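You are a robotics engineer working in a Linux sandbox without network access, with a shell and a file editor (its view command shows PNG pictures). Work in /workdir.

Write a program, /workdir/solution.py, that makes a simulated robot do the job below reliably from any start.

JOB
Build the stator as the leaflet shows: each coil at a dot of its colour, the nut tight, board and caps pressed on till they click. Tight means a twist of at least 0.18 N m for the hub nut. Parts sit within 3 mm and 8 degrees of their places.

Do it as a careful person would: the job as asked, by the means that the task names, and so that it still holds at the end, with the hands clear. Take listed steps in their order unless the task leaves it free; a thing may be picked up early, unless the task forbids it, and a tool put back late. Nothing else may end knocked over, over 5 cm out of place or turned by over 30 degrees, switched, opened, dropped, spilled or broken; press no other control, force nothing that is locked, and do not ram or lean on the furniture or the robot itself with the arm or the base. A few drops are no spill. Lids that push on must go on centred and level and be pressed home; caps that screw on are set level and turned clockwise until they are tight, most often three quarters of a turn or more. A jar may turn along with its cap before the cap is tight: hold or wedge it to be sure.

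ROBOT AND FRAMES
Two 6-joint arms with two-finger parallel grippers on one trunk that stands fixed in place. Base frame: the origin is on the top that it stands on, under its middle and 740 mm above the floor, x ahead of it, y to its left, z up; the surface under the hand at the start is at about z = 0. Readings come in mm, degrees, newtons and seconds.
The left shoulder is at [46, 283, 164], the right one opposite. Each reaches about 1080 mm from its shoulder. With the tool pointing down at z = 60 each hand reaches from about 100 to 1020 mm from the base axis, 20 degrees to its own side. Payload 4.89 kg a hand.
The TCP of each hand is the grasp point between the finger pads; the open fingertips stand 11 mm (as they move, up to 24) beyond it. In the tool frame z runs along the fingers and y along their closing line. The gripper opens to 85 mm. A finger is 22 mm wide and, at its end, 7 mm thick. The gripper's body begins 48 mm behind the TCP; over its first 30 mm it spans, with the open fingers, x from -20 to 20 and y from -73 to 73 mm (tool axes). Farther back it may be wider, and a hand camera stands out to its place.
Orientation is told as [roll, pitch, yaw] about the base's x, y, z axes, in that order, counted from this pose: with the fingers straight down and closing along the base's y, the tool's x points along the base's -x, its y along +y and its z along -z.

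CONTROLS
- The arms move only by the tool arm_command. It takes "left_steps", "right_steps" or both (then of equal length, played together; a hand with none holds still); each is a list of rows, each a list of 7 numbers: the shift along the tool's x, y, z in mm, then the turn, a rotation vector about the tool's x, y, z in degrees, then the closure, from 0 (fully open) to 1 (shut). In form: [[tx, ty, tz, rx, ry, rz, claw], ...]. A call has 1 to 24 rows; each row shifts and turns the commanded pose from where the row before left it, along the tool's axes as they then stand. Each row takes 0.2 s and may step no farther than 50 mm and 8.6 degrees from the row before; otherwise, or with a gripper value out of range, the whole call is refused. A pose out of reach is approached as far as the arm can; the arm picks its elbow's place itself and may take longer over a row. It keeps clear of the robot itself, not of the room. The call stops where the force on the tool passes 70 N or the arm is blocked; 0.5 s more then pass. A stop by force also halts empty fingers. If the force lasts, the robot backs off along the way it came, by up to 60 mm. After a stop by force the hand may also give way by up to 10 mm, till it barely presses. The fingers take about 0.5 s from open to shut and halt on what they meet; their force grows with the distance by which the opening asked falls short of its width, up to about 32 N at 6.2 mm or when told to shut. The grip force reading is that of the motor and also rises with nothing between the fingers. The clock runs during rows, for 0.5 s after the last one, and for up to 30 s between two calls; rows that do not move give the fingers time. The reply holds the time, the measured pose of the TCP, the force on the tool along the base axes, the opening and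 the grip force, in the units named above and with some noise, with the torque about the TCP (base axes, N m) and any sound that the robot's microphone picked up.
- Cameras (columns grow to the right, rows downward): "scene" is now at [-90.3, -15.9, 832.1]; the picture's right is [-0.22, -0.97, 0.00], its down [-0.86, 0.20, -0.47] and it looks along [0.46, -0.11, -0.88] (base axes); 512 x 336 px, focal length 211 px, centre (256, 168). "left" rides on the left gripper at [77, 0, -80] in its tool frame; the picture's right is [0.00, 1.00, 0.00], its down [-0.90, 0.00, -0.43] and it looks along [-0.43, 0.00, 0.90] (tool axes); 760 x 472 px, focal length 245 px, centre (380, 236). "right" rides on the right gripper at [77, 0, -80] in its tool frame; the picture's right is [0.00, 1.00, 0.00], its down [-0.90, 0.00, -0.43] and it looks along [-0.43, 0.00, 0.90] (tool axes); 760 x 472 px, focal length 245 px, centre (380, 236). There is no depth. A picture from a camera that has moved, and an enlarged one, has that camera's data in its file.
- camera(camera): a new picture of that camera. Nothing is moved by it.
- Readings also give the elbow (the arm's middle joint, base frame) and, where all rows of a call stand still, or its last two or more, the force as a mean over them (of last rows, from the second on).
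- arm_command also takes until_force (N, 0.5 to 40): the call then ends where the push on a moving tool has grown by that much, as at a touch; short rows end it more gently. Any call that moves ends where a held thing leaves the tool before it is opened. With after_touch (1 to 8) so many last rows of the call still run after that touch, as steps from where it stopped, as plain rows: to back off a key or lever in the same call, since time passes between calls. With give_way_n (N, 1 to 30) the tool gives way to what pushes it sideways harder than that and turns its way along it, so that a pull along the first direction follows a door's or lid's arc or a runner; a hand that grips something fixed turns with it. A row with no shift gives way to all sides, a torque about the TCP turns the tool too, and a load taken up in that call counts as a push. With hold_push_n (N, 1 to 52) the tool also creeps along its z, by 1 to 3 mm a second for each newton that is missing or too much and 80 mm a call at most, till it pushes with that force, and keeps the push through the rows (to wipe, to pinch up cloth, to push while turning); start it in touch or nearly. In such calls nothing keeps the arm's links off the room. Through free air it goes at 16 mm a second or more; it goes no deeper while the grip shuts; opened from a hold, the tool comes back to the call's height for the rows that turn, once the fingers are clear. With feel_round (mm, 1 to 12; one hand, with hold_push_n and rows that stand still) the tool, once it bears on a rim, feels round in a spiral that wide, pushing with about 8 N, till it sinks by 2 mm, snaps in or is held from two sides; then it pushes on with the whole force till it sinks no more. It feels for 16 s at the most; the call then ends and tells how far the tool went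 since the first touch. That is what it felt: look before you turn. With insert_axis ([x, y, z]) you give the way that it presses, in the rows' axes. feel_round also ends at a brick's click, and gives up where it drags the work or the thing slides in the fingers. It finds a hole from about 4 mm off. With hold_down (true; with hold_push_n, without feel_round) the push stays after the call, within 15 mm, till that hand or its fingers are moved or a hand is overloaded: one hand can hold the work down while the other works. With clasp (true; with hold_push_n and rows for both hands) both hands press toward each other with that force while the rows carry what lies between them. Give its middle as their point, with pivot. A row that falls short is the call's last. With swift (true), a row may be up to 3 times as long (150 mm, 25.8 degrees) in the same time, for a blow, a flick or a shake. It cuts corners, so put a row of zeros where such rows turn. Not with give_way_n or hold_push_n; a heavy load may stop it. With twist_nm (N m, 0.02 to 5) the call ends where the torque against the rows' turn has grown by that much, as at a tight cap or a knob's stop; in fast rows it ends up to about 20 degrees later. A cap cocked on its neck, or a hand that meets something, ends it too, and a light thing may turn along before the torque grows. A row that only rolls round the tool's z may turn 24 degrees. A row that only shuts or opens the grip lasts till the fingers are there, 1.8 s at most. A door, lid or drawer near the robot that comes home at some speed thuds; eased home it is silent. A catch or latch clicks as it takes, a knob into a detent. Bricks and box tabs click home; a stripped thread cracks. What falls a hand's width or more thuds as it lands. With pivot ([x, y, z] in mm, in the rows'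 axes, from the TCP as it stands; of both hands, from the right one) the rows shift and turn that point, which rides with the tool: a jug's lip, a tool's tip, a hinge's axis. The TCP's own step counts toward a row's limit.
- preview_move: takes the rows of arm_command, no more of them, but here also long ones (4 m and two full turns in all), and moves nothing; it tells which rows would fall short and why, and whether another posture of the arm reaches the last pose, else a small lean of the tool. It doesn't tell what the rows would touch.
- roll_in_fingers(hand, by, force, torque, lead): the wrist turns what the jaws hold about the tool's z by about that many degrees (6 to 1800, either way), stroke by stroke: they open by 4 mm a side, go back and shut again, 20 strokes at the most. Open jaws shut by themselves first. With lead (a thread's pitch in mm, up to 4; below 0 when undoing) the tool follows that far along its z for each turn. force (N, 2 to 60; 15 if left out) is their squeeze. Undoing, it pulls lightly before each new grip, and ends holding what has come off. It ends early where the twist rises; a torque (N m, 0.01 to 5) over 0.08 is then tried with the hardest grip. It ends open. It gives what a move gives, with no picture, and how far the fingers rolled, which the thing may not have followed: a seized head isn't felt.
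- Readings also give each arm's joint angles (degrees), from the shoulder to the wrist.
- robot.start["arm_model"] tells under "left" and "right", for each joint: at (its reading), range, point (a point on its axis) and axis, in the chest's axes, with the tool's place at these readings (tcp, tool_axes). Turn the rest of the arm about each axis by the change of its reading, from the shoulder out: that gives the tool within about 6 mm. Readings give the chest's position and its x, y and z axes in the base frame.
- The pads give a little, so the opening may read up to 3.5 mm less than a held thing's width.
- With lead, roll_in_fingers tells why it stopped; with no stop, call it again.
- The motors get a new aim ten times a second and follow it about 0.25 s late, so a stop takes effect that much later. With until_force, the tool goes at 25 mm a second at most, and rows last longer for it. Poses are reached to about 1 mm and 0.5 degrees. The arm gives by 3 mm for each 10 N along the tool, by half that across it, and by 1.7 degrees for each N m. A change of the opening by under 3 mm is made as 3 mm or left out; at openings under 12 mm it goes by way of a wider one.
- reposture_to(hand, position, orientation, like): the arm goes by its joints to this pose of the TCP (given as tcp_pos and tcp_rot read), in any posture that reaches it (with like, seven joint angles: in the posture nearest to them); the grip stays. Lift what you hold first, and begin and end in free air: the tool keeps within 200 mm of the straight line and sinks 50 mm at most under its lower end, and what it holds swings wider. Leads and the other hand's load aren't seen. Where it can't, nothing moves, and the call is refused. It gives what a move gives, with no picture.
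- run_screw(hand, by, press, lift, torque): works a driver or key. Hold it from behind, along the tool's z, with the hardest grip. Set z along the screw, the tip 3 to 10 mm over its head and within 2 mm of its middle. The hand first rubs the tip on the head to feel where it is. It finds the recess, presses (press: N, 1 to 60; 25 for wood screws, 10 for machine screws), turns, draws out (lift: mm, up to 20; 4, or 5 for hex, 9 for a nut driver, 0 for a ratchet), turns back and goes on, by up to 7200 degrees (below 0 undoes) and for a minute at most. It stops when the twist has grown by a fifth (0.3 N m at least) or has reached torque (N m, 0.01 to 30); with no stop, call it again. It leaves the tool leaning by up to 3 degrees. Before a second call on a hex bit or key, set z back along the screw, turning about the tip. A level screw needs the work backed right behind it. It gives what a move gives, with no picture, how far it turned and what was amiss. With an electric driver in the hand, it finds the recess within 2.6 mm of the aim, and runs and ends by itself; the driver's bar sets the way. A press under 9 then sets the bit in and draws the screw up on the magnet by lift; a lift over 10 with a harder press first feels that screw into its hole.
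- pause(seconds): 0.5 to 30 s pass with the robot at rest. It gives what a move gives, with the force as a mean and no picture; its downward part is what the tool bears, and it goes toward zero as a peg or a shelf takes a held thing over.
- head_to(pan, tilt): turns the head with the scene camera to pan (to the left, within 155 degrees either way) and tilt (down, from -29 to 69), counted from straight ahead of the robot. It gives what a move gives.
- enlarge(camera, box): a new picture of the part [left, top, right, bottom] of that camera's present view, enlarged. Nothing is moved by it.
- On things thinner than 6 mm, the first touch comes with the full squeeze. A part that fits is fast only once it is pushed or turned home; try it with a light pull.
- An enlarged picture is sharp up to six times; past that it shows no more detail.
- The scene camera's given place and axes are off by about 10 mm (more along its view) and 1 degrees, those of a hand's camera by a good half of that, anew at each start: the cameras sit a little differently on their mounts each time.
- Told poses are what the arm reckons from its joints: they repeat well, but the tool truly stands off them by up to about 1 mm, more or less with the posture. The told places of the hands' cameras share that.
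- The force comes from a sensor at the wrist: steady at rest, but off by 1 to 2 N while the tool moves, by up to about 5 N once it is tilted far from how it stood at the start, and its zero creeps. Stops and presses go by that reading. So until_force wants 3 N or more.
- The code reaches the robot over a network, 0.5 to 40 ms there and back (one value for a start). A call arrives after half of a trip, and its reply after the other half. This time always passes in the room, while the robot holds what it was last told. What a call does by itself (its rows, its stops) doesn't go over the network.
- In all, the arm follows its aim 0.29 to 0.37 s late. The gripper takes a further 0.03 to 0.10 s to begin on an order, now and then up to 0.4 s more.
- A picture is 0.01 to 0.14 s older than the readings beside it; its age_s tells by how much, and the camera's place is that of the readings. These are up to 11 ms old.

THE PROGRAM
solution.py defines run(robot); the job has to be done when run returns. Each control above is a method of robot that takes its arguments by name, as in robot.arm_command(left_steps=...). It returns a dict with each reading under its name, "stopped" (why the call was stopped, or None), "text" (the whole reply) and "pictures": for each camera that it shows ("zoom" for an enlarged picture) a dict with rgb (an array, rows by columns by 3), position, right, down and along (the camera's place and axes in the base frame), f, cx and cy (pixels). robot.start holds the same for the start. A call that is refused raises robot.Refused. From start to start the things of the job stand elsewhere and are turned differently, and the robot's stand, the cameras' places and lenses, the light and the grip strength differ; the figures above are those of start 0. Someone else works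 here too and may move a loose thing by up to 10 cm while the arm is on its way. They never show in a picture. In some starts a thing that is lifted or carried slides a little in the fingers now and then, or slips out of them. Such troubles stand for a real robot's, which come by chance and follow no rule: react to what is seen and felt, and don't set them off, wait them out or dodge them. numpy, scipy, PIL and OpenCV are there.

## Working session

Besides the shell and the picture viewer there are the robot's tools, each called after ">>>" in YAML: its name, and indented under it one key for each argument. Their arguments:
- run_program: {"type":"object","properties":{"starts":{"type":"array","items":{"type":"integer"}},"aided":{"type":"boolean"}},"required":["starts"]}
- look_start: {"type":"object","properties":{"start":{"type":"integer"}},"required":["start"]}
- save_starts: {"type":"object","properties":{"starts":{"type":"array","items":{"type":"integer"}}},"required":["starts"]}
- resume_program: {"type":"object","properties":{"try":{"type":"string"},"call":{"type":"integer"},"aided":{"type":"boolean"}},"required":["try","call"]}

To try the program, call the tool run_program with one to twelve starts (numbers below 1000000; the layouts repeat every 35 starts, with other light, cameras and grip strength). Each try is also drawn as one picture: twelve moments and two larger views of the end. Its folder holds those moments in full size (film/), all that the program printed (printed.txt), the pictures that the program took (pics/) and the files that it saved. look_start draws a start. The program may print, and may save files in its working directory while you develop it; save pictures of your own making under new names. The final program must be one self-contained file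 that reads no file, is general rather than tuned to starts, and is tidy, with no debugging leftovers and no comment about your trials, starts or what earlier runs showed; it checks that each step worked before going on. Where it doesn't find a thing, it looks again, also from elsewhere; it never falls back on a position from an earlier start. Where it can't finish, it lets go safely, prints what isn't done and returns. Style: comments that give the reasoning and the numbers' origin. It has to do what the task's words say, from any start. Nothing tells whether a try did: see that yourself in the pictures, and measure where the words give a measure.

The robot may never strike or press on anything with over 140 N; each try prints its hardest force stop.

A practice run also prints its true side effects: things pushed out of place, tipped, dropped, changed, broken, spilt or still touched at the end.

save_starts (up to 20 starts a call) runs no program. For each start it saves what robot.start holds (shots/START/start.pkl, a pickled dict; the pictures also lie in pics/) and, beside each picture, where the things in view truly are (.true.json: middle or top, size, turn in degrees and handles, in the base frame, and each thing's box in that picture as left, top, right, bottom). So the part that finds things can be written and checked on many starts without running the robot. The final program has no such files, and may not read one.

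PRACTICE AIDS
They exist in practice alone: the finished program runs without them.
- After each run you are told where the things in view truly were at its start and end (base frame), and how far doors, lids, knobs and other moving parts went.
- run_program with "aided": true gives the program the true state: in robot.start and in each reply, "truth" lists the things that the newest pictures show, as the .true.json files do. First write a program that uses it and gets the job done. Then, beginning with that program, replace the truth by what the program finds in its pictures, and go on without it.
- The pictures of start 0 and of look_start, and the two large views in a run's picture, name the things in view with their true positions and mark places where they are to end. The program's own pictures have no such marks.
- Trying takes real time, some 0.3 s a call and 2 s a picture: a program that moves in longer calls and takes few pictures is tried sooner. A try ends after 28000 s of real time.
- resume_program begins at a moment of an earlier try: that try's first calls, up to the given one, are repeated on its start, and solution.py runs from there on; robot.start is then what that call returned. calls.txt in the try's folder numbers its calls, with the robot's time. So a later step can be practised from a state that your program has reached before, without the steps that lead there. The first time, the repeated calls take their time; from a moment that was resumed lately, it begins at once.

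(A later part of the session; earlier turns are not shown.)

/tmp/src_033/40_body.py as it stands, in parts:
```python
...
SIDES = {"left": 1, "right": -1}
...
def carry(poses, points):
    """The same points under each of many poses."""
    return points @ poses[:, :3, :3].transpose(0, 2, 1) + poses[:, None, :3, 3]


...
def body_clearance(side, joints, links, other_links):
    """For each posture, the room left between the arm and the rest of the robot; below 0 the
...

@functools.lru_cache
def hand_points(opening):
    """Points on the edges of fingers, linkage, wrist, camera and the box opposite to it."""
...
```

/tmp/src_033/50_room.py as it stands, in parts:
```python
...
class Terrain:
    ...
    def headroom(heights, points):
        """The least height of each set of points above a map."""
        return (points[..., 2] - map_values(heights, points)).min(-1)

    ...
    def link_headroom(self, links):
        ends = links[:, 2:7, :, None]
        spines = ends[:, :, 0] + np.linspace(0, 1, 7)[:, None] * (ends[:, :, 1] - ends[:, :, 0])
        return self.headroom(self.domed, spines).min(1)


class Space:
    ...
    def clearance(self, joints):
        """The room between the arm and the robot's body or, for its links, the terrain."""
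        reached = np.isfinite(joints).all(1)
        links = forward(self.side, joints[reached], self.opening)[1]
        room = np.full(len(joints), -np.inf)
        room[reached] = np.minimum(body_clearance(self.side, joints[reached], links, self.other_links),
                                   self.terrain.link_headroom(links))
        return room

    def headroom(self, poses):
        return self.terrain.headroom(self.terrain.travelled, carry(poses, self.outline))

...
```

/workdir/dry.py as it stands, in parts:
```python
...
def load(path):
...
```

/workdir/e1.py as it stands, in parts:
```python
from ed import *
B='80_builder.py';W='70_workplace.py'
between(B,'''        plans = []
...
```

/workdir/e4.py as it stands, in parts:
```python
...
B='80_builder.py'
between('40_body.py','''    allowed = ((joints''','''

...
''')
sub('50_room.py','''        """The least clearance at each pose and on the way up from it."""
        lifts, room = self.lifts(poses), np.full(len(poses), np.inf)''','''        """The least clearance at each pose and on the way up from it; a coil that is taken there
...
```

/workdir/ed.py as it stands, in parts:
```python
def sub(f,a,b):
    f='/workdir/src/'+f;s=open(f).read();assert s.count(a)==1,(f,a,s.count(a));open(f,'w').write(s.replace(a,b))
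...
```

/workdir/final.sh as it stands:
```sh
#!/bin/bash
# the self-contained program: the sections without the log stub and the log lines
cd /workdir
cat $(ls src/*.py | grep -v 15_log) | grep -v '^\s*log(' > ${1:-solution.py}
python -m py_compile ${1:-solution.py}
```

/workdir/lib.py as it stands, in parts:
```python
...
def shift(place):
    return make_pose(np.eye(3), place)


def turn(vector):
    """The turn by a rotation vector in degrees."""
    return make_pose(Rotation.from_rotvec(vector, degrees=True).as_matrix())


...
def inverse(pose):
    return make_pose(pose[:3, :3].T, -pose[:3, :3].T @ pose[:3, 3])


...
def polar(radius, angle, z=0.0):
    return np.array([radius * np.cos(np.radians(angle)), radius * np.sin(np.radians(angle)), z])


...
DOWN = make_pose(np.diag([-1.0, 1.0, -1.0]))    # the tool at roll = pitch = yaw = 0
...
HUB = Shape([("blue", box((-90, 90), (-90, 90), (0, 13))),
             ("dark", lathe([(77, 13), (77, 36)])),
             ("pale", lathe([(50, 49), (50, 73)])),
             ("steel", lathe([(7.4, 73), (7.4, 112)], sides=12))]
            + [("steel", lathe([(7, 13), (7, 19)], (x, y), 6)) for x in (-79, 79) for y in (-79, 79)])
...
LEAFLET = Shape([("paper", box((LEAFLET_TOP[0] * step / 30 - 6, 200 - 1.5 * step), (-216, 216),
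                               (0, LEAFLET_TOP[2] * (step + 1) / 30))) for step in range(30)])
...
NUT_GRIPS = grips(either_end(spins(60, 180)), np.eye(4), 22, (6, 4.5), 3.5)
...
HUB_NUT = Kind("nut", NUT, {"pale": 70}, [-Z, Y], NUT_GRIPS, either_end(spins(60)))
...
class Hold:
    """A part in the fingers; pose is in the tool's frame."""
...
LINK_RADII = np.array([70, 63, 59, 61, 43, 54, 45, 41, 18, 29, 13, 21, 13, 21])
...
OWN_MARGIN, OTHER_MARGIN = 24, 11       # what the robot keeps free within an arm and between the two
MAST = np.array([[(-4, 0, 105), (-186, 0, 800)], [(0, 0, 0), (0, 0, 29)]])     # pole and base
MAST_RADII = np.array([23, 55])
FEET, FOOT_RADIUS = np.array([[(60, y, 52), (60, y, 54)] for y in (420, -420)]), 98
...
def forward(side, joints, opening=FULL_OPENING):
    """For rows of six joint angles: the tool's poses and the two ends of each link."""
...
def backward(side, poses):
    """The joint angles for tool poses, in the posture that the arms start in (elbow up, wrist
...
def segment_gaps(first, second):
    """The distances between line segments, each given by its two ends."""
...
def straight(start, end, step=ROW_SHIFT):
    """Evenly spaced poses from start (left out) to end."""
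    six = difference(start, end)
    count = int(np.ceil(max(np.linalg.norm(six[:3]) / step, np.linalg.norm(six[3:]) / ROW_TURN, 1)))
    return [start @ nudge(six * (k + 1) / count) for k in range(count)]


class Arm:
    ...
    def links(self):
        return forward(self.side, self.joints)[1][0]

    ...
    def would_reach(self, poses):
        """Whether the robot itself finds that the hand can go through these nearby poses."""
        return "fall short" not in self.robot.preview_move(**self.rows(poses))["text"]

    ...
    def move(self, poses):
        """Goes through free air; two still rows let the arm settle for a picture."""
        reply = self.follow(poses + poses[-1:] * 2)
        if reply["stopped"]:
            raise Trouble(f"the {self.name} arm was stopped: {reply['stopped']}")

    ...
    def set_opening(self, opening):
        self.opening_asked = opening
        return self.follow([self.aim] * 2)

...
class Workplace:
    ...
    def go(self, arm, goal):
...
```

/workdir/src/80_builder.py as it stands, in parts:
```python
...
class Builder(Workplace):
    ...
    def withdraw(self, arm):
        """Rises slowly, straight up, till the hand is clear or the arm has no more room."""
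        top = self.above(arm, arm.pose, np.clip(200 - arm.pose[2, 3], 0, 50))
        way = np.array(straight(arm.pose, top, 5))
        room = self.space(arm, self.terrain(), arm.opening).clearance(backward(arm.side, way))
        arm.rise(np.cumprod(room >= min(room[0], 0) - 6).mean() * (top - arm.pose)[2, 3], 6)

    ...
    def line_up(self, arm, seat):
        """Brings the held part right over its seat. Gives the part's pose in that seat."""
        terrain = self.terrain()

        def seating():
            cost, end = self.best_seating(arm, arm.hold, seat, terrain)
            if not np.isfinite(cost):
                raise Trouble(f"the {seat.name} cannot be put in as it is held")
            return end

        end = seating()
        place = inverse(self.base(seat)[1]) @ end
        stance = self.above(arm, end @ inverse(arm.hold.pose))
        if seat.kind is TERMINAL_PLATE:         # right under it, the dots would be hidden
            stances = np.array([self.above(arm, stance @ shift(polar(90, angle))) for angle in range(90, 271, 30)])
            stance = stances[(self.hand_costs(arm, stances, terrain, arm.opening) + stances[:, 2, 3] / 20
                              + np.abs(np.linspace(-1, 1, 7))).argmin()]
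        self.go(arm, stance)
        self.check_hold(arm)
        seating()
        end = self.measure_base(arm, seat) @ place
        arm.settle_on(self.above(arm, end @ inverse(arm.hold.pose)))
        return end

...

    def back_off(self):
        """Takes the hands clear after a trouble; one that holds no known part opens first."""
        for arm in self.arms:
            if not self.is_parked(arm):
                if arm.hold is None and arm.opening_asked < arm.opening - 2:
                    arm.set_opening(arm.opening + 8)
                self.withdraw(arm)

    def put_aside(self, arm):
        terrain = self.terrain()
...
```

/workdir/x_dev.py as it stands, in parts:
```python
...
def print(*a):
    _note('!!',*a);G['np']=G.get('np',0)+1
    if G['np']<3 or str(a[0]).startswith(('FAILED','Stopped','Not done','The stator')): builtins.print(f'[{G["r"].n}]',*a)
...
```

>>> resume_program:
  try: "034_start1051"
  call: 420

```text
start 1051: the program ran to its end; ended at 1011 s after 222 calls; force stops 0; side effects: none; picture: runs/036_start1051/film.png
truly, at the start (base frame, mm): yellow coil segment middle [316.0, -374.0, 28.0], turned 11.0 degrees; yellow coil segment middle [215.0, 147.0, 28.0], turned -14.0 degrees; green coil segment middle [305.0, 194.0, 28.0], turned -18.0 degrees; blue coil segment middle [282.0, -238.0, 28.0], turned 17.0 degrees; blue coil segment middle [253.0, 281.0, 28.0], turned -15.0 degrees; yellow coil segment middle [210.0, -256.0, 28.0], turned 13.0 degrees; yellow coil segment middle [324.0, 262.0, 28.0], turned -19.0 degrees; green coil segment middle [244.0, -392.0, 28.0], turned 16.0 degrees; green coil segment middle [286.0, 127.0, 28.0], turned -16.0 degrees; blue coil segment middle [299.0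, -306.0, 28.0], turned 12.0 degrees; blue coil segment middle [234.0, 214.0, 28.0], turned -13.0 degrees; terminal plate middle [47.0, -255.0, 7.0], turned 17.0 degrees; brass spacer middle [-91.0, 211.0, 6.0], turned 157.0 degrees; hall board middle [-53.0, -377.0, 7.0], turned 52.0 degrees; yellow terminal cap middle [34.0, 227.0, 7.0], turned -99.0 degrees; green terminal cap middle [49.0, 157.0, 7.0], turned 151.0 degrees
truly, at the end (base frame, mm): yellow coil segment middle [88.0, -60.0, 61.0], turned -180.0 degrees; yellow coil segment middle [97.0, -91.0, 61.0], turned -151.0 degrees; yellow terminal cap middle [34.0, 227.0, 7.0], turned -99.0 degrees; green terminal cap middle [49.0, 157.0, 7.0], turned 151.0 degrees; blue terminal cap middle [8.0, 90.0, 7.0], turned -172.0 degrees; hub nut middle [-37.0, 301.0, 6.0], turned -5.0 degrees; segment tray middle [271.0, 204.0, 9.0], turned 74.0 degrees; leaflet middle [-176.0, -72.0, 133.0], turned 89.0 degrees
```

```bash
cd /workdir; export OMP_NUM_THREADS=1; cat > t36.py <<'E'
from lib import *
import pickle
np.set_printoptions(suppress=True,precision=1,linewidth=200)
lj,out=pickle.load(open('runs/036_start1051/st.pkl','rb'))
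other=forward(1,lj)[1][0];tab={}
for tag,op,dz,lean,yaw,T in out:
    q=backward(-1,T);links=forward(-1,q,op)[1]
    feet=segment_gaps(links[:,4:,None],FEET)-LINK_RADII[4:,None]-FOOT_RADIUS
    fixed=np.concatenate([MAST,other]);radii=np.r_[MAST_RADII,LINK_RADII+OTHER_MARGIN]
    rest=segment_gaps(links[:,1:,None],fixed)-LINK_RADII[1:,None]-radii
    tab.setdefault((lean,yaw,dz),[]).append(f"{tag} r={np.hypot(*(T[:2,3]-[60,420])):4.0f} f{feet.min():4.0f} o{rest.min():4.0f}")
for k in sorted(tab): print(k,' | '.join(tab[k]))
E
python t36.py
```

```text
(0, -90, -25) held r= 158 f   0 o  17
(0, -90, 0) held r= 145 f   0 o   4
(0, -90, 25) held r= 144 f  12 o   3
(0, -90, 50) held r= 142 f  21 o   1
(0, -90, 75) held r= 132 f  21 o  -5
(0, -90, 100) held r= 119 f  25 o  -7
(0, -45, -25) held r= 151 f   8 o  26
(0, -45, 0) held r= 142 f   8 o  17
(0, -45, 25) held r= 128 f   5 o   4
(0, -45, 50) held r= 125 f   9 o   1
(0, -45, 75) held r= 118 f  13 o  -2
(0, -45, 100) held r= 112 f  23 o  -0
(0, 0, -25) held r= 132 f  -2 o   1
(0, 0, 0) held r= 132 f  14 o   1
(0, 0, 25) held r= 131 f  21 o   0
(0, 0, 50) held r= 124 f  19 o  -3
(0, 0, 75) held r= 112 f  18 o  -4
(0, 0, 100) held r=  97 f  21 o  -0
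(22, -90, -25) held r= 134 f   5 o  23
(22, -90, 0) held r= 129 f   0 o  18
(22, -90, 25) held r= 129 f   2 o  18
(22, -90, 50) held r= 110 f  -8 o  -0
(22, -90, 75) held r= 109 f   4 o   3
(22, -90, 100) held r= 107 f  19 o   3
(22, -45, -25) held r= 131 f   9 o  31
(22, -45, 0) held r= 129 f   4 o  29
(22, -45, 25) held r= 129 f   6 o  29
(22, -45, 50) held r= 103 f -12 o   3
(22, -45, 75) held r= 103 f   2 o   3
(22, -45, 100) held r= 106 f  20 o   6
(22, 0, -25) held r= 112 f   3 o  20
(22, 0, 0) held r= 123 f   9 o  31
(22, 0, 25) held r= 123 f  10 o  32
(22, 0, 50) held r= 110 f   3 o  21
(22, 0, 75) held r=  89 f  -3 o   0
(22, 0, 100) held r=  96 f  18 o   7
```

```bash
cd /workdir; python - <<'E'
from ed import *
sub('40_body.py','''@functools.lru_cache
def hand_points''','''def load_clearance(middles, radius, other_links):
    """The room between a held part, which the robot takes for a ball, and the robot's body."""
    body = np.concatenate([MAST, FEET, other_links])
    radii = np.r_[MAST_RADII, FOOT_RADIUS, FOOT_RADIUS, LINK_RADII + OTHER_MARGIN]
    return (segment_gaps(middles[:, None, None] + [-Z, Z], body) - radii).min(1) - radius


@functools.lru_cache
def hand_points''')
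sub('50_room.py','''        links = forward(self.side, joints[reached], self.opening)[1]
        room = np.full(len(joints), -np.inf)
        room[reached] = np.minimum(body_clearance(self.side, joints[reached], links, self.other_links),
                                   self.terrain.link_headroom(links))
        return room
''','''        poses, links = forward(self.side, joints[reached], self.opening)
        gaps = [body_clearance(self.side, joints[reached], links, self.other_links),
                self.terrain.link_headroom(links)]
        if self.hold:
            middles = (poses @ self.hold.pose)[:, :3, 3]
            gaps.append(load_clearance(middles, self.hold.kind.shape.radius, self.other_links))
        room = np.full(len(joints), -np.inf)
        room[reached] = np.min(gaps, axis=0)
        return room
''')
sub('80_builder.py','''    def back_off(self):
''','''    def step_aside(self, arm):
        """Close to its own body the robot may not let a hand rise, least of all with a load. The
        hand then steps aside, to where it has the most room."""
        def can_rise(way):
            return arm.would_reach(way + straight(way[-1], shift(Z * 50) @ way[-1], 10))

        terrain = self.terrain()
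        space = self.space(arm, terrain, arm.opening, arm.hold)
        if can_rise([arm.aim]):
            return
        for distance in (20, 40):
            ways = [straight(arm.aim, shift(polar(distance, angle, 5)) @ arm.aim, 5) for angle in range(0, 360, 30)]
            for way in sorted(ways, key=lambda way: -space.clearance(backward(arm.side, way[-1]))[0]):
                if terrain.headroom(terrain.tight, carry(np.array(way), space.outline)).min() > 0 and can_rise(way):
                    arm.move(way)
                    return

    def back_off(self):
''')
sub('80_builder.py','''                    arm.set_opening(arm.opening + 8)
                self.withdraw(arm)
''','''                    arm.set_opening(arm.opening + 8)
                self.step_aside(arm)
                self.withdraw(arm)
''')
sub('80_builder.py','''        terrain = self.terrain()
        space = self.space(arm, terrain, arm.opening, arm.hold)
        if can_rise([arm.aim]):
            return
        for distance in (20, 40):
            ways = [straight(arm.aim, shift(polar(distance, angle, 5)) @ arm.aim, 5) for angle in range(0, 360, 30)]
            for way in sorted(ways, key=lambda way: -space.clearance(backward(arm.side, way[-1]))[0]):
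                if terrain.headroom(terrain.tight, carry(np.array(way), space.outline)).min() > 0 and can_rise(way):
''','''        if can_rise([arm.aim]):
            return
        terrain = self.terrain()
        space = self.space(arm, terrain, arm.opening, arm.hold)
        for distance in (20, 40):
            ends = np.array([shift(polar(distance, angle, 5)) @ arm.aim for angle in range(0, 360, 30)])
            for end in ends[np.argsort(-space.clearance(backward(arm.side, ends)))]:
                way = straight(arm.aim, end, 5)
                room = terrain.headroom(terrain.tight, carry(np.array(way), space.outline))
                if room.min() > 0 and can_rise(way):
''')
E
cat > x_probe.py <<'E'


def run(robot):
    robot.start['pictures']={n:robot.camera(camera=n)['pictures'][n] for n in SIDES}
    b=Builder(robot);a=b.arms[1];b.ground[:]=0;b.hub=shift([150,-60,0]);b.leaflet=shift([-101,-72,0])@turn(Z*179)
    b.fixtures+=[(HUB,b.hub),(LEAFLET,b.leaflet)]
    a.opening_asked=15;a.hold=Hold(HUB_NUT,NUT_GRIPS[0],inverse(a.pose)@shift([-11,332,28]))
    b.back_off();print(a.pose[:3,3])
    b.go(a,shift([150,-60,200])@DOWN);print(a.pose[:3,3],a.opening)
E
./build.sh x_probe.py
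```

```text
(no output)
```

>>> resume_program:
  try: "034_start1051"
  call: 420

```text
start 1051: the program ran to its end; ended at 1005 s after 7 calls; force stops 0; side effects: seg nut is still touched; picture: runs/037_start1051/film.png
truly, at the start (base frame, mm): yellow coil segment middle [316.0, -374.0, 28.0], turned 11.0 degrees; yellow coil segment middle [215.0, 147.0, 28.0], turned -14.0 degrees; green coil segment middle [305.0, 194.0, 28.0], turned -18.0 degrees; blue coil segment middle [282.0, -238.0, 28.0], turned 17.0 degrees; blue coil segment middle [253.0, 281.0, 28.0], turned -15.0 degrees; yellow coil segment middle [210.0, -256.0, 28.0], turned 13.0 degrees; yellow coil segment middle [324.0, 262.0, 28.0], turned -19.0 degrees; green coil segment middle [244.0, -392.0, 28.0], turned 16.0 degrees; green coil segment middle [286.0, 127.0, 28.0], turned -16.0 degrees; blue coil segment middle [299.0, -306.0, 28.0], turned 12.0 degrees; blue coil segment middle [234.0, 214.0, 28.0], turned -13.0 degrees; terminal plate middle [47.0, -255.0, 7.0], turned 17.0 degrees; brass spacer middle [-91.0, 211.0, 6.0], turned 157.0 degrees; hall board middle [-53.0, -377.0, 7.0], turned 52.0 degrees; yellow terminal cap middle [34.0, 227.0, 7.0], turned -99.0 degrees; green terminal cap middle [49.0, 157.0, 7.0], turned 151.0 degrees
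truly, at the end (base frame, mm): yellow coil segment middle [88.0, -60.0, 61.0], turned -180.0 degrees; yellow coil segment middle [203.0, -29.0, 61.0], turned 29.0 degrees; green coil segment middle [119.0, -113.0, 61.0], turned -120.0 degrees; green coil segment middle [150.0, 2.0, 61.0], turned 90.0 degrees; blue coil segment middle [119.0, -7.0, 61.0], turned 120.0 degrees; blue coil segment middle [204.0, -91.0, 61.0], turned -30.0 degrees; yellow coil segment middle [97.0, -91.0, 61.0], turned -151.0 degrees; green coil segment middle [150.0, -121.0, 61.0], turned -90.0 degrees; green coil segment middle [180.0, -7.0, 61.0], turned 61.0 degrees; blue coil segment middle [180.0, -113.0, 61.0], turned -60.0 degrees; blue coil segment middle [96.0, -28.0, 61.0], turned 150.0 degrees; terminal plate middle [150.0, -59.0, 80.0], turned 0.0 degrees; brass spacer middle [150.0, -60.0, 93.0], turned -174.0 degrees; yellow terminal cap middle [34.0, 227.0, 7.0], turned -99.0 degrees; green terminal cap middle [49.0, 157.0, 7.0], turned 151.0 degrees; blue terminal cap middle [8.0, 90.0, 7.0], turned -172.0 degrees
solution.py:1269: RuntimeWarning: overflow encountered in multiply
  self.inland = 6 * cv2.distanceTransform(np.uint8(ground[::4, ::4] == 0), cv2.DIST_L2, 3)
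[-26.2 308.1 105.7]
[148.5 -60.1 201.8] 22.0
```

```bash
cd /workdir; ./final.sh; python lint.py solution.py; cp solution.py /tmp/sol_038.py; rm -rf runs/033*/pics
```

```text
never read {'run'}
undefined set()
longest 115 lines 2269
['# Colours are told apart by log(green / red) and log(green / blue), which shade does not change.']
```

>>> run_program:
  starts: [1067,1068,1069,1070,1071,1072,1073,1075,1079,1080,1081,1086]
  aided: false

```text
start 1067: the program ran to its end; ended at 1443 s after 570 calls; force stops 0; side effects: none; picture: runs/038_start1067/film.png
truly, at the start (base frame, mm): yellow coil segment middle [196.0, 260.0, 28.0], turned -169.0 degrees; yellow coil segment middle [349.0, -215.0, 28.0], turned -178.0 degrees; green coil segment middle [285.0, 210.0, 28.0], turned -166.0 degrees; green coil segment middle [275.0, -285.0, 28.0], turned 178.0 degrees; blue coil segment middle [230.0, 124.0, 28.0], turned -163.0 degrees; blue coil segment middle [349.0, -355.0, 28.0], turned -179.0 degrees; yellow coil segment middle [302.0, 142.0, 28.0], turned -167.0 degrees; yellow coil segment middle [275.0, -355.0, 28.0], turned 177.0 degrees; green coil segment middle [268.0, 278.0, 28.0], turned -164.0 degrees; green coil segment middle [275.0, -215.0, 28.0], turned 180.0 degrees; blue coil segment middle [213.0, 192.0, 28.0], turned -168.0 degrees; blue coil segment middle [349.0, -285.0, 28.0], turned -177.0 degrees; terminal plate middle [480.0, 149.0, 7.0], turned 5.0 degrees; brass spacer middle [126.0, -228.0, 6.0], turned -44.0 degrees; hall board middle [454.0, 255.0, 7.0], turned 112.0 degrees; yellow terminal cap middle [501.0, -171.0, 7.0], turned 2.0 degrees
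truly, at the end (base frame, mm): yellow coil segment middle [411.0, -41.0, 61.0], turned -1.0 degrees; yellow coil segment middle [289.0, -39.0, 61.0], turned 179.0 degrees; green coil segment middle [319.0, -93.0, 61.0], turned -121.0 degrees; green coil segment middle [352.0, 21.0, 61.0], turned 89.0 degrees; blue coil segment middle [380.0, -94.0, 61.0], turned -61.0 degrees; blue coil segment middle [297.0, -8.0, 61.0], turned 149.0 degrees; yellow coil segment middle [296.0, -70.0, 61.0], turned -152.0 degrees; yellow coil segment middle [404.0, -11.0, 61.0], turned 28.0 degrees; green coil segment middle [382.0, 12.0, 61.0], turned 57.0 degrees; green coil segment middle [349.0, -101.0, 61.0], turned -91.0 degrees; blue coil segment middle [320.0, 14.0, 61.0], turned 119.0 degrees; blue coil segment middle [402.0, -72.0, 61.0], turned -31.0 degrees; terminal plate middle [350.0, -40.0, 80.0], turned 179.0 degrees; brass spacer middle [350.0, -40.0, 93.0], turned -12.0 degrees; hall board middle [381.0, -41.0, 83.0], turned 179.0 degrees; yellow terminal cap middle [330.0, -10.0, 87.0], turned -89.0 degrees
the green coil at dot 9 stops 3 mm above its seat
the spacer has left the fingers
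The stator is built.

start 1068: the program ran to its end; ended at 1443 s after 574 calls; force stops 0; side effects: none; picture: runs/038_start1068/film.png
truly, at the start (base frame, mm): yellow coil segment middle [263.0, 299.0, 28.0], turned 146.0 degrees; yellow coil segment middle [314.0, -213.0, 28.0], turned -173.0 degrees; green coil segment middle [291.0, 201.0, 28.0], turned 149.0 degrees; green coil segment middle [247.0, -289.0, 28.0], turned -177.0 degrees; blue coil segment middle [191.0, 180.0, 28.0], turned 152.0 degrees; blue coil segment middle [327.0, -352.0, 28.0], turned -174.0 degrees; yellow coil segment middle [255.0, 141.0, 28.0], turned 148.0 degrees; yellow coil segment middle [253.0, -359.0, 28.0], turned -178.0 degrees; green coil segment middle [327.0, 261.0, 28.0], turned 151.0 degrees; green coil segment middle [240.0, -220.0, 28.0], turned -175.0 degrees; blue coil segment middle [227.0, 239.0, 28.0], turned 147.0 degrees; blue coil segment middle [320.0, -282.0, 28.0], turned -172.0 degrees; terminal plate middle [469.0, 221.0, 7.0], turned -92.0 degrees; hall board middle [473.0, 328.0, 7.0], turned -93.0 degrees; yellow terminal cap middle [464.0, -341.0, 7.0], turned 111.0 degrees; green terminal cap middle [446.0, -193.0, 7.0], turned -60.0 degrees
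truly, at the end (base frame, mm): yellow coil segment middle [411.0, -42.0, 61.0], turned -2.0 degrees; yellow coil segment middle [289.0, -38.0, 61.0], turned 178.0 degrees; green coil segment middle [382.0, 12.0, 61.0], turned 59.0 degrees; green coil segment middle [349.0, -101.0, 61.0], turned -91.0 degrees; blue coil segment middle [379.0, -94.0, 61.0], turned -61.0 degrees; blue coil segment middle [320.0, 14.0, 61.0], turned 118.0 degrees; yellow coil segment middle [296.0, -69.0, 61.0], turned -152.0 degrees; yellow coil segment middle [404.0, -11.0, 61.0], turned 27.0 degrees; green coil segment middle [351.0, 21.0, 61.0], turned 89.0 degrees; green coil segment middle [318.0, -93.0, 61.0], turned -121.0 degrees; blue coil segment middle [298.0, -8.0, 61.0], turned 149.0 degrees; blue coil segment middle [403.0, -72.0, 61.0], turned -32.0 degrees; terminal plate middle [350.0, -40.0, 80.0], turned 179.0 degrees; hall board middle [381.0, -41.0, 83.0], turned 179.0 degrees; yellow terminal cap middle [330.0, -10.0, 87.0], turned -91.0 degrees; green terminal cap middle [314.0, -39.0, 87.0], turned -70.0 degrees
The stator is built.

start 1069: the program ran to its end; ended at 1667 s after 632 calls; force stops 0; side effects: none; picture: runs/038_start1069/film.png
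truly, at the start (base frame, mm): yellow coil segment middle [152.0, 142.0, 28.0], turned -151.0 degrees; yellow coil segment middle [313.0, -344.0, 28.0], turned 180.0 degrees; green coil segment middle [252.0, 122.0, 28.0], turned -148.0 degrees; green coil segment middle [237.0, -411.0, 28.0], turned 176.0 degrees; blue coil segment middle [227.0, 24.0, 28.0], turned -145.0 degrees; blue coil segment middle [308.0, -484.0, 28.0], turned 179.0 degrees; yellow coil segment middle [289.0, 63.0, 28.0], turned -149.0 degrees; yellow coil segment middle [234.0, -481.0, 28.0], turned 175.0 degrees; green coil segment middle [215.0, 182.0, 28.0], turned -146.0 degrees; green coil segment middle [239.0, -341.0, 28.0], turned 178.0 degrees; blue coil segment middle [190.0, 83.0, 28.0], turned -150.0 degrees; blue coil segment middle [310.0, -414.0, 28.0], turned -179.0 degrees; terminal plate middle [498.0, -100.0, 7.0], turned 5.0 degrees; hall board middle [401.0, 109.0, 7.0], turned -15.0 degrees; yellow terminal cap middle [474.0, -427.0, 7.0], turned -4.0 degrees; green terminal cap middle [457.0, -214.0, 7.0], turned -25.0 degrees
truly, at the end (base frame, mm): yellow coil segment middle [411.0, -141.0, 61.0], turned 0.0 degrees; yellow coil segment middle [289.0, -140.0, 61.0], turned 180.0 degrees; green coil segment middle [319.0, -193.0, 61.0], turned -120.0 degrees; green coil segment middle [351.0, -78.0, 61.0], turned 90.0 degrees; blue coil segment middle [381.0, -194.0, 61.0], turned -60.0 degrees; blue coil segment middle [297.0, -108.0, 61.0], turned 149.0 degrees; yellow coil segment middle [297.0, -170.0, 61.0], turned -150.0 degrees; yellow coil segment middle [403.0, -110.0, 61.0], turned 30.0 degrees; green coil segment middle [349.0, -201.0, 61.0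], turned -91.0 degrees; green coil segment middle [381.0, -87.0, 61.0], turned 60.0 degrees; blue coil segment middle [320.0, -86.0, 61.0], turned 120.0 degrees; blue coil segment middle [404.0, -172.0, 61.0], turned -30.0 degrees; terminal plate middle [350.0, -140.0, 80.0], turned 179.0 degrees; brass spacer middle [350.0, -140.0, 93.0], turned 139.0 degrees; hall board middle [381.0, -141.0, 83.0], turned 179.0 degrees; yellow terminal cap middle [330.0, -111.0, 87.0], turned -91.0 degrees
the fingers shut to 13 mm on the green cap
The stator is built.

start 1070: the program ran to its end; ended at 1416 s after 544 calls; force stops 0; side effects: none; picture: runs/038_start1070/film.png
truly, at the start (base frame, mm): yellow coil segment middle [227.0, 360.0, 28.0], turned -175.0 degrees; yellow coil segment middle [243.0, -103.0, 28.0], turned -157.0 degrees; green coil segment middle [310.0, 301.0, 28.0], turned -172.0 degrees; green coil segment middle [199.0, -195.0, 28.0], turned -161.0 degrees; blue coil segment middle [247.0, 222.0, 28.0], turned -169.0 degrees; blue coil segment middle [292.0, -234.0, 28.0], turned -158.0 degrees; yellow coil segment middle [320.0, 232.0, 28.0], turned -173.0 degrees; yellow coil segment middle [223.0, -261.0, 28.0], turned -162.0 degrees; green coil segment middle [300.0, 371.0, 28.0], turned -170.0 degrees; green coil segment middle [174.0, -130.0, 28.0], turned -159.0 degrees; blue coil segment middle [237.0, 291.0, 28.0], turned -174.0 degrees; blue coil segment middle [268.0, -169.0, 28.0], turned -156.0 degrees; terminal plate middle [487.0, 252.0, 7.0], turned -4.0 degrees; brass spacer middle [514.0, 61.0, 6.0], turned -111.0 degrees; hall board middle [422.0, 361.0, 7.0], turned 82.0 degrees; yellow terminal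 cap middle [443.0, -205.0, 7.0], turned -1.0 degrees
truly, at the end (base frame, mm): yellow coil segment middle [411.0, 60.0, 61.0], turned -1.0 degrees; yellow coil segment middle [289.0, 61.0, 61.0], turned 179.0 degrees; green coil segment middle [318.0, 8.0, 61.0], turned -121.0 degrees; green coil segment middle [381.0, 113.0, 61.0], turned 59.0 degrees; blue coil segment middle [380.0, 7.0, 61.0], turned -61.0 degrees; blue coil segment middle [297.0, 91.0, 61.0], turned 149.0 degrees; yellow coil segment middle [296.0, 30.0, 61.0], turned -150.0 degrees; yellow coil segment middle [403.0, 90.0, 61.0], turned 29.0 degrees; green coil segment middle [350.0, 121.0, 61.0], turned 89.0 degrees; green coil segment middle [349.0, -1.0, 61.0], turned -91.0 degrees; blue coil segment middle [320.0, 114.0, 61.0], turned 120.0 degrees; blue coil segment middle [403.0, 28.0, 61.0], turned -31.0 degrees; terminal plate middle [350.0, 60.0, 80.0], turned 179.0 degrees; brass spacer middle [350.0, 60.0, 93.0], turned -98.0 degrees; hall board middle [381.0, 60.0, 83.0], turned 179.0 degrees; yellow terminal cap middle [330.0, 90.0, 87.0], turned -106.0 degrees
The stator is built.

start 1071: the program ran to its end; ended at 1519 s after 597 calls; force stops 0; side effects: none; picture: runs/038_start1071/film.png
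truly, at the start (base frame, mm): yellow coil segment middle [275.0, 215.0, 28.0], turned 173.0 degrees; yellow coil segment middle [280.0, -300.0, 28.0], turned -172.0 degrees; green coil segment middle [345.0, 140.0, 28.0], turned 176.0 degrees; green coil segment middle [214.0, -378.0, 28.0], turned -176.0 degrees; blue coil segment middle [266.0, 75.0, 28.0], turned 179.0 degrees; blue coil segment middle [295.0, -439.0, 28.0], turned -173.0 degrees; yellow coil segment middle [340.0, 70.0, 28.0], turned 175.0 degrees; yellow coil segment middle [222.0, -447.0, 28.0], turned -177.0 degrees; green coil segment middle [349.0, 210.0, 28.0], turned 178.0 degrees; green coil segment middle [206.0, -308.0, 28.0], turned -174.0 degrees; blue coil segment middle [271.0, 145.0, 28.0], turned 174.0 degrees; blue coil segment middle [287.0, -369.0, 28.0], turned -171.0 degrees; terminal plate middle [542.0, 206.0, 7.0], turned -170.0 degrees; brass spacer middle [517.0, -360.0, 6.0], turned 35.0 degrees; hall board middle [508.0, 101.0, 7.0], turned 1.0 degrees; yellow terminal cap middle [505.0, -161.0, 7.0], turned -45.0 degrees
truly, at the end (base frame, mm): yellow coil segment middle [411.0, -141.0, 61.0], turned -1.0 degrees; yellow coil segment middle [289.0, -139.0, 61.0], turned 179.0 degrees; green coil segment middle [319.0, -193.0, 61.0], turned -121.0 degrees; green coil segment middle [352.0, -79.0, 61.0], turned 88.0 degrees; blue coil segment middle [379.0, -194.0, 61.0], turned -62.0 degrees; blue coil segment middle [298.0, -108.0, 61.0], turned 149.0 degrees; yellow coil segment middle [296.0, -169.0, 61.0], turned -151.0 degrees; yellow coil segment middle [404.0, -111.0, 61.0], turned 29.0 degrees; green coil segment middle [348.0, -201.0, 61.0], turned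 -91.0 degrees; green coil segment middle [383.0, -87.0, 61.0], turned 58.0 degrees; blue coil segment middle [321.0, -86.0, 61.0], turned 118.0 degrees; blue coil segment middle [402.0, -172.0, 61.0], turned -31.0 degrees; terminal plate middle [350.0, -140.0, 80.0], turned 179.0 degrees; brass spacer middle [350.0, -140.0, 93.0], turned 65.0 degrees; hall board middle [381.0, -140.0, 83.0], turned 179.0 degrees; yellow terminal cap middle [330.0, -110.0, 87.0], turned 136.0 degrees
The stator is built.

start 1072: the program ran to its end; ended at 1592 s after 620 calls; force stops 0; side effects: none; picture: runs/038_start1072/film.png
truly, at the start (base frame, mm): yellow coil segment middle [231.0, 307.0, 28.0], turned -171.0 degrees; yellow coil segment middle [307.0, -241.0, 28.0], turned -161.0 degrees; green coil segment middle [317.0, 254.0, 28.0], turned -168.0 degrees; green coil segment middle [258.0, -330.0, 28.0], turned -165.0 degrees; blue coil segment middle [259.0, 170.0, 28.0], turned -165.0 degrees; blue coil segment middle [349.0, -375.0, 28.0], turned -162.0 degrees; yellow coil segment middle [332.0, 185.0, 28.0], turned -169.0 degrees; yellow coil segment middle [278.0, -397.0, 28.0], turned -166.0 degrees; green coil segment middle [303.0, 322.0, 28.0], turned -166.0 degrees; green coil segment middle [237.0, -263.0, 28.0], turned -163.0 degrees; blue coil segment middle [245.0, 239.0, 28.0], turned -170.0 degrees; blue coil segment middle [328.0, -308.0, 28.0], turned -160.0 degrees; terminal plate middle [462.0, 171.0, 7.0], turned 0.0 degrees; hall board middle [475.0, 296.0, 7.0], turned -52.0 degrees; yellow terminal cap middle [506.0, -189.0, 7.0], turned -83.0 degrees; green terminal cap middle [342.0, -160.0, 7.0], turned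 -160.0 degrees
truly, at the end (base frame, mm): yellow coil segment middle [411.0, -41.0, 61.0], turned -1.0 degrees; yellow coil segment middle [289.0, -39.0, 61.0], turned 179.0 degrees; green coil segment middle [318.0, -92.0, 61.0], turned -121.0 degrees; green coil segment middle [352.0, 21.0, 61.0], turned 89.0 degrees; blue coil segment middle [380.0, -94.0, 61.0], turned -61.0 degrees; blue coil segment middle [298.0, -8.0, 61.0], turned 149.0 degrees; yellow coil segment middle [296.0, -70.0, 61.0], turned -151.0 degrees; yellow coil segment middle [404.0, -11.0, 61.0], turned 29.0 degrees; green coil segment middle [348.0, -102.0, 61.0], turned -91.0 degrees; green coil segment middle [382.0, 12.0, 61.0], turned 59.0 degrees; blue coil segment middle [321.0, 14.0, 61.0], turned 119.0 degrees; blue coil segment middle [402.0, -72.0, 61.0], turned -31.0 degrees; terminal plate middle [350.0, -40.0, 80.0], turned 178.0 degrees; brass spacer middle [350.0, -40.0, 93.0], turned -53.0 degrees; hall board middle [381.0, -40.0, 83.0], turned 178.0 degrees; yellow terminal cap middle [330.0, -10.0, 87.0], turned 122.0 degrees
the fingers shut to 15 mm on the nut
the blue cap has left the fingers
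the blue cap has left the fingers
The stator is built.

start 1073: the program ran to its end; ended at 1569 s after 603 calls; force stops 0; side effects: none; picture: runs/038_start1073/film.png
truly, at the start (base frame, mm): yellow coil segment middle [146.0, 163.0, 28.0], turned -168.0 degrees; yellow coil segment middle [317.0, -308.0, 28.0], turned 172.0 degrees; green coil segment middle [236.0, 114.0, 28.0], turned -165.0 degrees; green coil segment middle [232.0, -364.0, 28.0], turned 168.0 degrees; blue coil segment middle [182.0, 28.0, 28.0], turned -162.0 degrees; blue coil segment middle [292.0, -446.0, 28.0], turned 171.0 degrees; yellow coil segment middle [253.0, 46.0, 28.0], turned -166.0 degrees; yellow coil segment middle [219.0, -433.0, 28.0], turned 167.0 degrees; green coil segment middle [218.0, 182.0, 28.0], turned -163.0 degrees; green coil segment middle [244.0, -295.0, 28.0], turned 170.0 degrees; blue coil segment middle [164.0, 95.0, 28.0], turned -167.0 degrees; blue coil segment middle [304.0, -377.0, 28.0], turned 173.0 degrees; terminal plate middle [407.0, 94.0, 7.0], turned -142.0 degrees; brass spacer middle [520.0, -233.0, 6.0], turned -128.0 degrees; hall board middle [391.0, 250.0, 7.0], turned -131.0 degrees; yellow terminal cap middle [392.0, -379.0, 7.0], turned -66.0 degrees
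truly, at the end (base frame, mm): yellow coil segment middle [411.0, -141.0, 61.0], turned -1.0 degrees; yellow coil segment middle [289.0, -138.0, 61.0], turned 179.0 degrees; green coil segment middle [318.0, -193.0, 61.0], turned -122.0 degrees; green coil segment middle [352.0, -79.0, 61.0], turned 88.0 degrees; blue coil segment middle [379.0, -194.0, 61.0], turned -61.0 degrees; blue coil segment middle [298.0, -108.0, 61.0], turned 149.0 degrees; yellow coil segment middle [296.0, -169.0, 61.0], turned -151.0 degrees; yellow coil segment middle [404.0, -111.0, 61.0], turned 28.0 degrees; green coil segment middle [348.0, -201.0, 61.0], turned -91.0 degrees; green coil segment middle [382.0, -88.0, 61.0], turned 58.0 degrees; blue coil segment middle [321.0, -86.0, 61.0], turned 118.0 degrees; blue coil segment middle [403.0, -172.0, 61.0], turned -31.0 degrees; terminal plate middle [350.0, -140.0, 80.0], turned 179.0 degrees; brass spacer middle [350.0, -140.0, 93.0], turned -23.0 degrees; hall board middle [381.0, -140.0, 83.0], turned 179.0 degrees; yellow terminal cap middle [330.0, -110.0, 87.0], turned 135.0 degrees
the fingers shut to 21 mm on the terminal plate
The stator is built.

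start 1075: the program ran to its end; ended at 1533 s after 618 calls; force stops 0; side effects: none; picture: runs/038_start1075/film.png
truly, at the start (base frame, mm): yellow coil segment middle [141.0, 123.0, 28.0], turned -164.0 degrees; yellow coil segment middle [333.0, -347.0, 28.0], turned -173.0 degrees; green coil segment middle [233.0, 82.0, 28.0], turned -161.0 degrees; green coil segment middle [265.0, -422.0, 28.0], turned -177.0 degrees; blue coil segment middle [186.0, -9.0, 28.0], turned -158.0 degrees; blue coil segment middle [345.0, -486.0, 28.0], turned -174.0 degrees; yellow coil segment middle [256.0, 15.0, 28.0], turned -162.0 degrees; green coil segment middle [210.0, 148.0, 28.0], turned -159.0 degrees; green coil segment middle [260.0, -353.0, 28.0], turned -175.0 degrees; blue coil segment middle [164.0, 57.0, 28.0], turned -163.0 degrees; blue coil segment middle [339.0, -416.0, 28.0], turned -172.0 degrees; terminal plate middle [447.0, 29.0, 7.0], turned -168.0 degrees; hall board middle [500.0, 213.0, 7.0], turned 85.0 degrees; yellow terminal cap middle [428.0, -353.0, 7.0], turned -104.0 degrees; green terminal cap middle [518.0, -168.0, 7.0], turned -76.0 degrees; blue terminal cap middle [506.0, -242.0, 7.0], turned -44.0 degrees
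truly, at the end (base frame, mm): yellow coil segment middle [411.0, -141.0, 61.0], turned 0.0 degrees; yellow coil segment middle [289.0, -139.0, 61.0], turned 179.0 degrees; green coil segment middle [318.0, -192.0, 61.0], turned -122.0 degrees; green coil segment middle [352.0, -79.0, 61.0], turned 87.0 degrees; blue coil segment middle [379.0, -194.0, 61.0], turned -63.0 degrees; blue coil segment middle [298.0, -107.0, 61.0], turned 147.0 degrees; yellow coil segment middle [296.0, -170.0, 61.0], turned -151.0 degrees; yellow coil segment middle [404.0, -110.0, 61.0], turned 30.0 degrees; green coil segment middle [348.0, -201.0, 61.0], turned -92.0 degrees; green coil segment middle [382.0, -88.0, 61.0], turned 58.0 degrees; blue coil segment middle [321.0, -86.0, 61.0], turned 117.0 degrees; blue coil segment middle [402.0, -172.0, 61.0], turned -32.0 degrees; terminal plate middle [350.0, -140.0, 80.0], turned 178.0 degrees; brass spacer middle [350.0, -141.0, 93.0], turned -172.0 degrees; hall board middle [381.0, -141.0, 83.0], turned 178.0 degrees; yellow terminal cap middle [330.0, -110.0, 87.0], turned 131.0 degrees
the fingers shut to 15 mm on the nut
the fingers shut to 6 mm on the blue cap
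The stator is built.

start 1079: the program ran to its end; ended at 1363 s after 545 calls; force stops 0; side effects: none; picture: runs/038_start1079/film.png
truly, at the start (base frame, mm): yellow coil segment middle [281.0, -146.0, 28.0], turned 174.0 degrees; green coil segment middle [283.0, 284.0, 28.0], turned 179.0 degrees; green coil segment middle [198.0, -205.0, 28.0], turned 170.0 degrees; blue coil segment middle [207.0, 216.0, 28.0], turned -178.0 degrees; blue coil segment middle [262.0, -284.0, 28.0], turned 173.0 degrees; yellow coil segment middle [281.0, 214.0, 28.0], turned 178.0 degrees; yellow coil segment middle [188.0, -274.0, 28.0], turned 169.0 degrees; green coil segment middle [284.0, 354.0, 28.0], turned -179.0 degrees; green coil segment middle [208.0, -135.0, 28.0], turned 172.0 degrees; blue coil segment middle [209.0, 286.0, 28.0], turned 177.0 degrees; blue coil segment middle [271.0, -215.0, 28.0], turned 175.0 degrees; terminal plate middle [485.0, 184.0, 7.0], turned -117.0 degrees; brass spacer middle [550.0, 12.0, 6.0], turned -141.0 degrees; hall board middle [414.0, 333.0, 7.0], turned 114.0 degrees; yellow terminal cap middle [443.0, -199.0, 7.0], turned 142.0 degrees; green terminal cap middle [359.0, -70.0, 7.0], turned 155.0 degrees
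truly, at the end (base frame, mm): yellow coil segment middle [403.0, 90.0, 61.0], turned 29.0 degrees; yellow coil segment middle [289.0, 60.0, 61.0], turned 179.0 degrees; green coil segment middle [319.0, 7.0, 61.0], turned -121.0 degrees; green coil segment middle [351.0, 121.0, 61.0], turned 89.0 degrees; blue coil segment middle [380.0, 6.0, 61.0], turned -61.0 degrees; blue coil segment middle [297.0, 92.0, 61.0], turned 149.0 degrees; yellow coil segment middle [297.0, 30.0, 61.0], turned -151.0 degrees; yellow coil segment middle [411.0, 59.0, 61.0], turned -1.0 degrees; green coil segment middle [381.0, 113.0, 61.0], turned 59.0 degrees; green coil segment middle [349.0, -1.0, 61.0], turned -91.0 degrees; blue coil segment middle [321.0, 114.0, 61.0], turned 119.0 degrees; blue coil segment middle [403.0, 29.0, 61.0], turned -31.0 degrees; terminal plate middle [350.0, 60.0, 80.0], turned 179.0 degrees; brass spacer middle [350.0, 60.0, 93.0], turned -127.0 degrees; hall board middle [381.0, 60.0, 83.0], turned 179.0 degrees; yellow terminal cap middle [330.0, 90.0, 87.0], turned -59.0 degrees
The stator is built.

start 1080: the program ran to its end; ended at 1372 s after 558 calls; force stops 0; side effects: none; picture: runs/038_start1080/film.png
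truly, at the start (base frame, mm): yellow coil segment middle [267.0, 318.0, 28.0], turned 175.0 degrees; yellow coil segment middle [293.0, -151.0, 28.0], turned -169.0 degrees; green coil segment middle [339.0, 246.0, 28.0], turned 178.0 degrees; green coil segment middle [231.0, -232.0, 28.0], turned -173.0 degrees; blue coil segment middle [263.0, 178.0, 28.0], turned -179.0 degrees; blue coil segment middle [316.0, -289.0, 28.0], turned -170.0 degrees; yellow coil segment middle [337.0, 175.0, 28.0], turned 177.0 degrees; yellow coil segment middle [243.0, -301.0, 28.0], turned -174.0 degrees; green coil segment middle [341.0, 316.0, 28.0], turned -180.0 degrees; green coil segment middle [220.0, -163.0, 28.0], turned -171.0 degrees; blue coil segment middle [265.0, 248.0, 28.0], turned 176.0 degrees; blue coil segment middle [304.0, -220.0, 28.0], turned -168.0 degrees; terminal plate middle [481.0, 172.0, 7.0], turned -71.0 degrees; brass spacer middle [494.0, 56.0, 6.0], turned -33.0 degrees; hall board middle [443.0, 289.0, 7.0], turned 47.0 degrees; yellow terminal cap middle [476.0, -371.0, 7.0], turned -20.0 degrees
truly, at the end (base frame, mm): yellow coil segment middle [412.0, 8.0, 61.0], turned -2.0 degrees; yellow coil segment middle [289.0, 12.0, 61.0], turned 179.0 degrees; green coil segment middle [383.0, 62.0, 61.0], turned 58.0 degrees; green coil segment middle [349.0, -51.0, 61.0], turned -91.0 degrees; blue coil segment middle [380.0, -44.0, 61.0], turned -61.0 degrees; blue coil segment middle [321.0, 64.0, 61.0], turned 118.0 degrees; yellow coil segment middle [296.0, -20.0, 61.0], turned -152.0 degrees; yellow coil segment middle [404.0, 39.0, 61.0], turned 29.0 degrees; green coil segment middle [352.0, 71.0, 61.0], turned 88.0 degrees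; green coil segment middle [318.0, -42.0, 61.0], turned -121.0 degrees; blue coil segment middle [298.0, 42.0, 61.0], turned 149.0 degrees; blue coil segment middle [403.0, -23.0, 61.0], turned -31.0 degrees; terminal plate middle [350.0, 10.0, 80.0], turned 179.0 degrees; brass spacer middle [350.0, 10.0, 93.0], turned -50.0 degrees; hall board middle [381.0, 9.0, 83.0], turned 179.0 degrees; yellow terminal cap middle [331.0, 40.0, 87.0], turned -88.0 degrees
the fingers shut to 7 mm on the blue cap
The stator is built.

start 1081: the program ran to its end; ended at 1382 s after 533 calls; force stops 0; side effects: none; picture: runs/038_start1081/film.png
truly, at the start (base frame, mm): yellow coil segment middle [224.0, 258.0, 28.0], turned 175.0 degrees; yellow coil segment middle [332.0, -294.0, 28.0], turned -174.0 degrees; green coil segment middle [295.0, 185.0, 28.0], turned 178.0 degrees; green coil segment middle [264.0, -369.0, 28.0], turned -178.0 degrees; blue coil segment middle [218.0, 118.0, 28.0], turned -179.0 degrees; blue coil segment middle [343.0, -434.0, 28.0], turned -175.0 degrees; yellow coil segment middle [292.0, 115.0, 28.0], turned 177.0 degrees; yellow coil segment middle [269.0, -439.0, 28.0], turned -179.0 degrees; green coil segment middle [298.0, 255.0, 28.0], turned 180.0 degrees; green coil segment middle [259.0, -299.0, 28.0], turned -176.0 degrees; blue coil segment middle [221.0, 188.0, 28.0], turned 176.0 degrees; blue coil segment middle [338.0, -364.0, 28.0], turned -173.0 degrees; terminal plate middle [468.0, 234.0, 7.0], turned 166.0 degrees; brass spacer middle [498.0, -172.0, 6.0], turned -22.0 degrees; hall board middle [440.0, 54.0, 7.0], turned 27.0 degrees; yellow terminal cap middle [465.0, -359.0, 7.0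], turned -70.0 degrees
truly, at the end (base frame, mm): yellow coil segment middle [411.0, -92.0, 61.0], turned -1.0 degrees; yellow coil segment middle [289.0, -88.0, 61.0], turned 179.0 degrees; green coil segment middle [382.0, -38.0, 61.0], turned 59.0 degrees; green coil segment middle [348.0, -151.0, 61.0], turned -92.0 degrees; blue coil segment middle [379.0, -144.0, 61.0], turned -61.0 degrees; blue coil segment middle [298.0, -58.0, 61.0], turned 149.0 degrees; yellow coil segment middle [296.0, -119.0, 61.0], turned -152.0 degrees; yellow coil segment middle [404.0, -61.0, 61.0], turned 28.0 degrees; green coil segment middle [352.0, -29.0, 61.0], turned 88.0 degrees; green coil segment middle [318.0, -142.0, 61.0], turned -122.0 degrees; blue coil segment middle [321.0, -36.0, 61.0], turned 119.0 degrees; blue coil segment middle [402.0, -122.0, 61.0], turned -33.0 degrees; terminal plate middle [351.0, -90.0, 80.0], turned 179.0 degrees; brass spacer middle [350.0, -90.0, 93.0], turned -9.0 degrees; hall board middle [382.0, -91.0, 83.0], turned 179.0 degrees; yellow terminal cap middle [330.0, -60.0, 87.0], turned 135.0 degrees
the spacer is not seen in its seat
The stator is built.

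start 1086: the program ran to its end; ended at 1553 s after 609 calls; force stops 0; side effects: none; picture: runs/038_start1086/film.png
truly, at the start (base frame, mm): yellow coil segment middle [316.0, -374.0, 28.0], turned 11.0 degrees; yellow coil segment middle [215.0, 147.0, 28.0], turned -14.0 degrees; green coil segment middle [227.0, -324.0, 28.0], turned 14.0 degrees; green coil segment middle [305.0, 194.0, 28.0], turned -18.0 degrees; blue coil segment middle [282.0, -238.0, 28.0], turned 17.0 degrees; blue coil segment middle [253.0, 281.0, 28.0], turned -15.0 degrees; yellow coil segment middle [210.0, -256.0, 28.0], turned 13.0 degrees; yellow coil segment middle [324.0, 262.0, 28.0], turned -19.0 degrees; green coil segment middle [244.0, -392.0, 28.0], turned 16.0 degrees; green coil segment middle [286.0, 127.0, 28.0], turned -16.0 degrees; blue coil segment middle [299.0, -306.0, 28.0], turned 12.0 degrees; blue coil segment middle [234.0, 214.0, 28.0], turned -13.0 degrees; terminal plate middle [47.0, -255.0, 7.0], turned 17.0 degrees; brass spacer middle [-91.0, 211.0, 6.0], turned 157.0 degrees; hall board middle [-53.0, -377.0, 7.0], turned 52.0 degrees; hub nut middle [41.0, 289.0, 6.0], turned -12.0 degrees
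truly, at the end (base frame, mm): yellow coil segment middle [96.0, -89.0, 61.0], turned -151.0 degrees; yellow coil segment middle [204.0, -31.0, 61.0], turned 29.0 degrees; green coil segment middle [119.0, -113.0, 61.0], turned -122.0 degrees; green coil segment middle [152.0, 1.0, 61.0], turned 89.0 degrees; blue coil segment middle [121.0, -6.0, 61.0], turned 118.0 degrees; blue coil segment middle [203.0, -92.0, 61.0], turned -31.0 degrees; yellow coil segment middle [89.0, -59.0, 61.0], turned 178.0 degrees; yellow coil segment middle [211.0, -62.0, 61.0], turned -1.0 degrees; green coil segment middle [149.0, -121.0, 61.0], turned -91.0 degrees; green coil segment middle [182.0, -7.0, 61.0], turned 59.0 degrees; blue coil segment middle [179.0, -114.0, 61.0], turned -61.0 degrees; blue coil segment middle [97.0, -28.0, 61.0], turned 149.0 degrees; terminal plate middle [150.0, -60.0, 80.0], turned -1.0 degrees; brass spacer middle [150.0, -60.0, 93.0], turned -174.0 degrees; hall board middle [119.0, -59.0, 83.0], turned -2.0 degrees; yellow terminal cap middle [170.0, -90.0, 87.0], turned 102.0 degrees
the yellow coil has left the fingers
The stator is built.
```

```bash
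cd /workdir; python - <<'E'
import cv2,glob,numpy as np
ims=[]
for r in sorted(glob.glob('runs/038_*')):
    ps=sorted(glob.glob(r+'/pics/*.png'),key=lambda p:int(p.split('/')[-1].split('_')[0]))
    row=[cv2.resize(cv2.imread(p),(330,205),interpolation=cv2.INTER_AREA) for p in ps[-2:]]
    im=np.hstack(row);cv2.putText(im,r[-4:],(4,16),0,.6,(255,255,255),2);ims.append(im)
cv2.imwrite('v/end038.png',np.vstack([np.hstack(ims[i:i+2]) for i in range(0,12,2)]))
E
```

```text
(no output)
```

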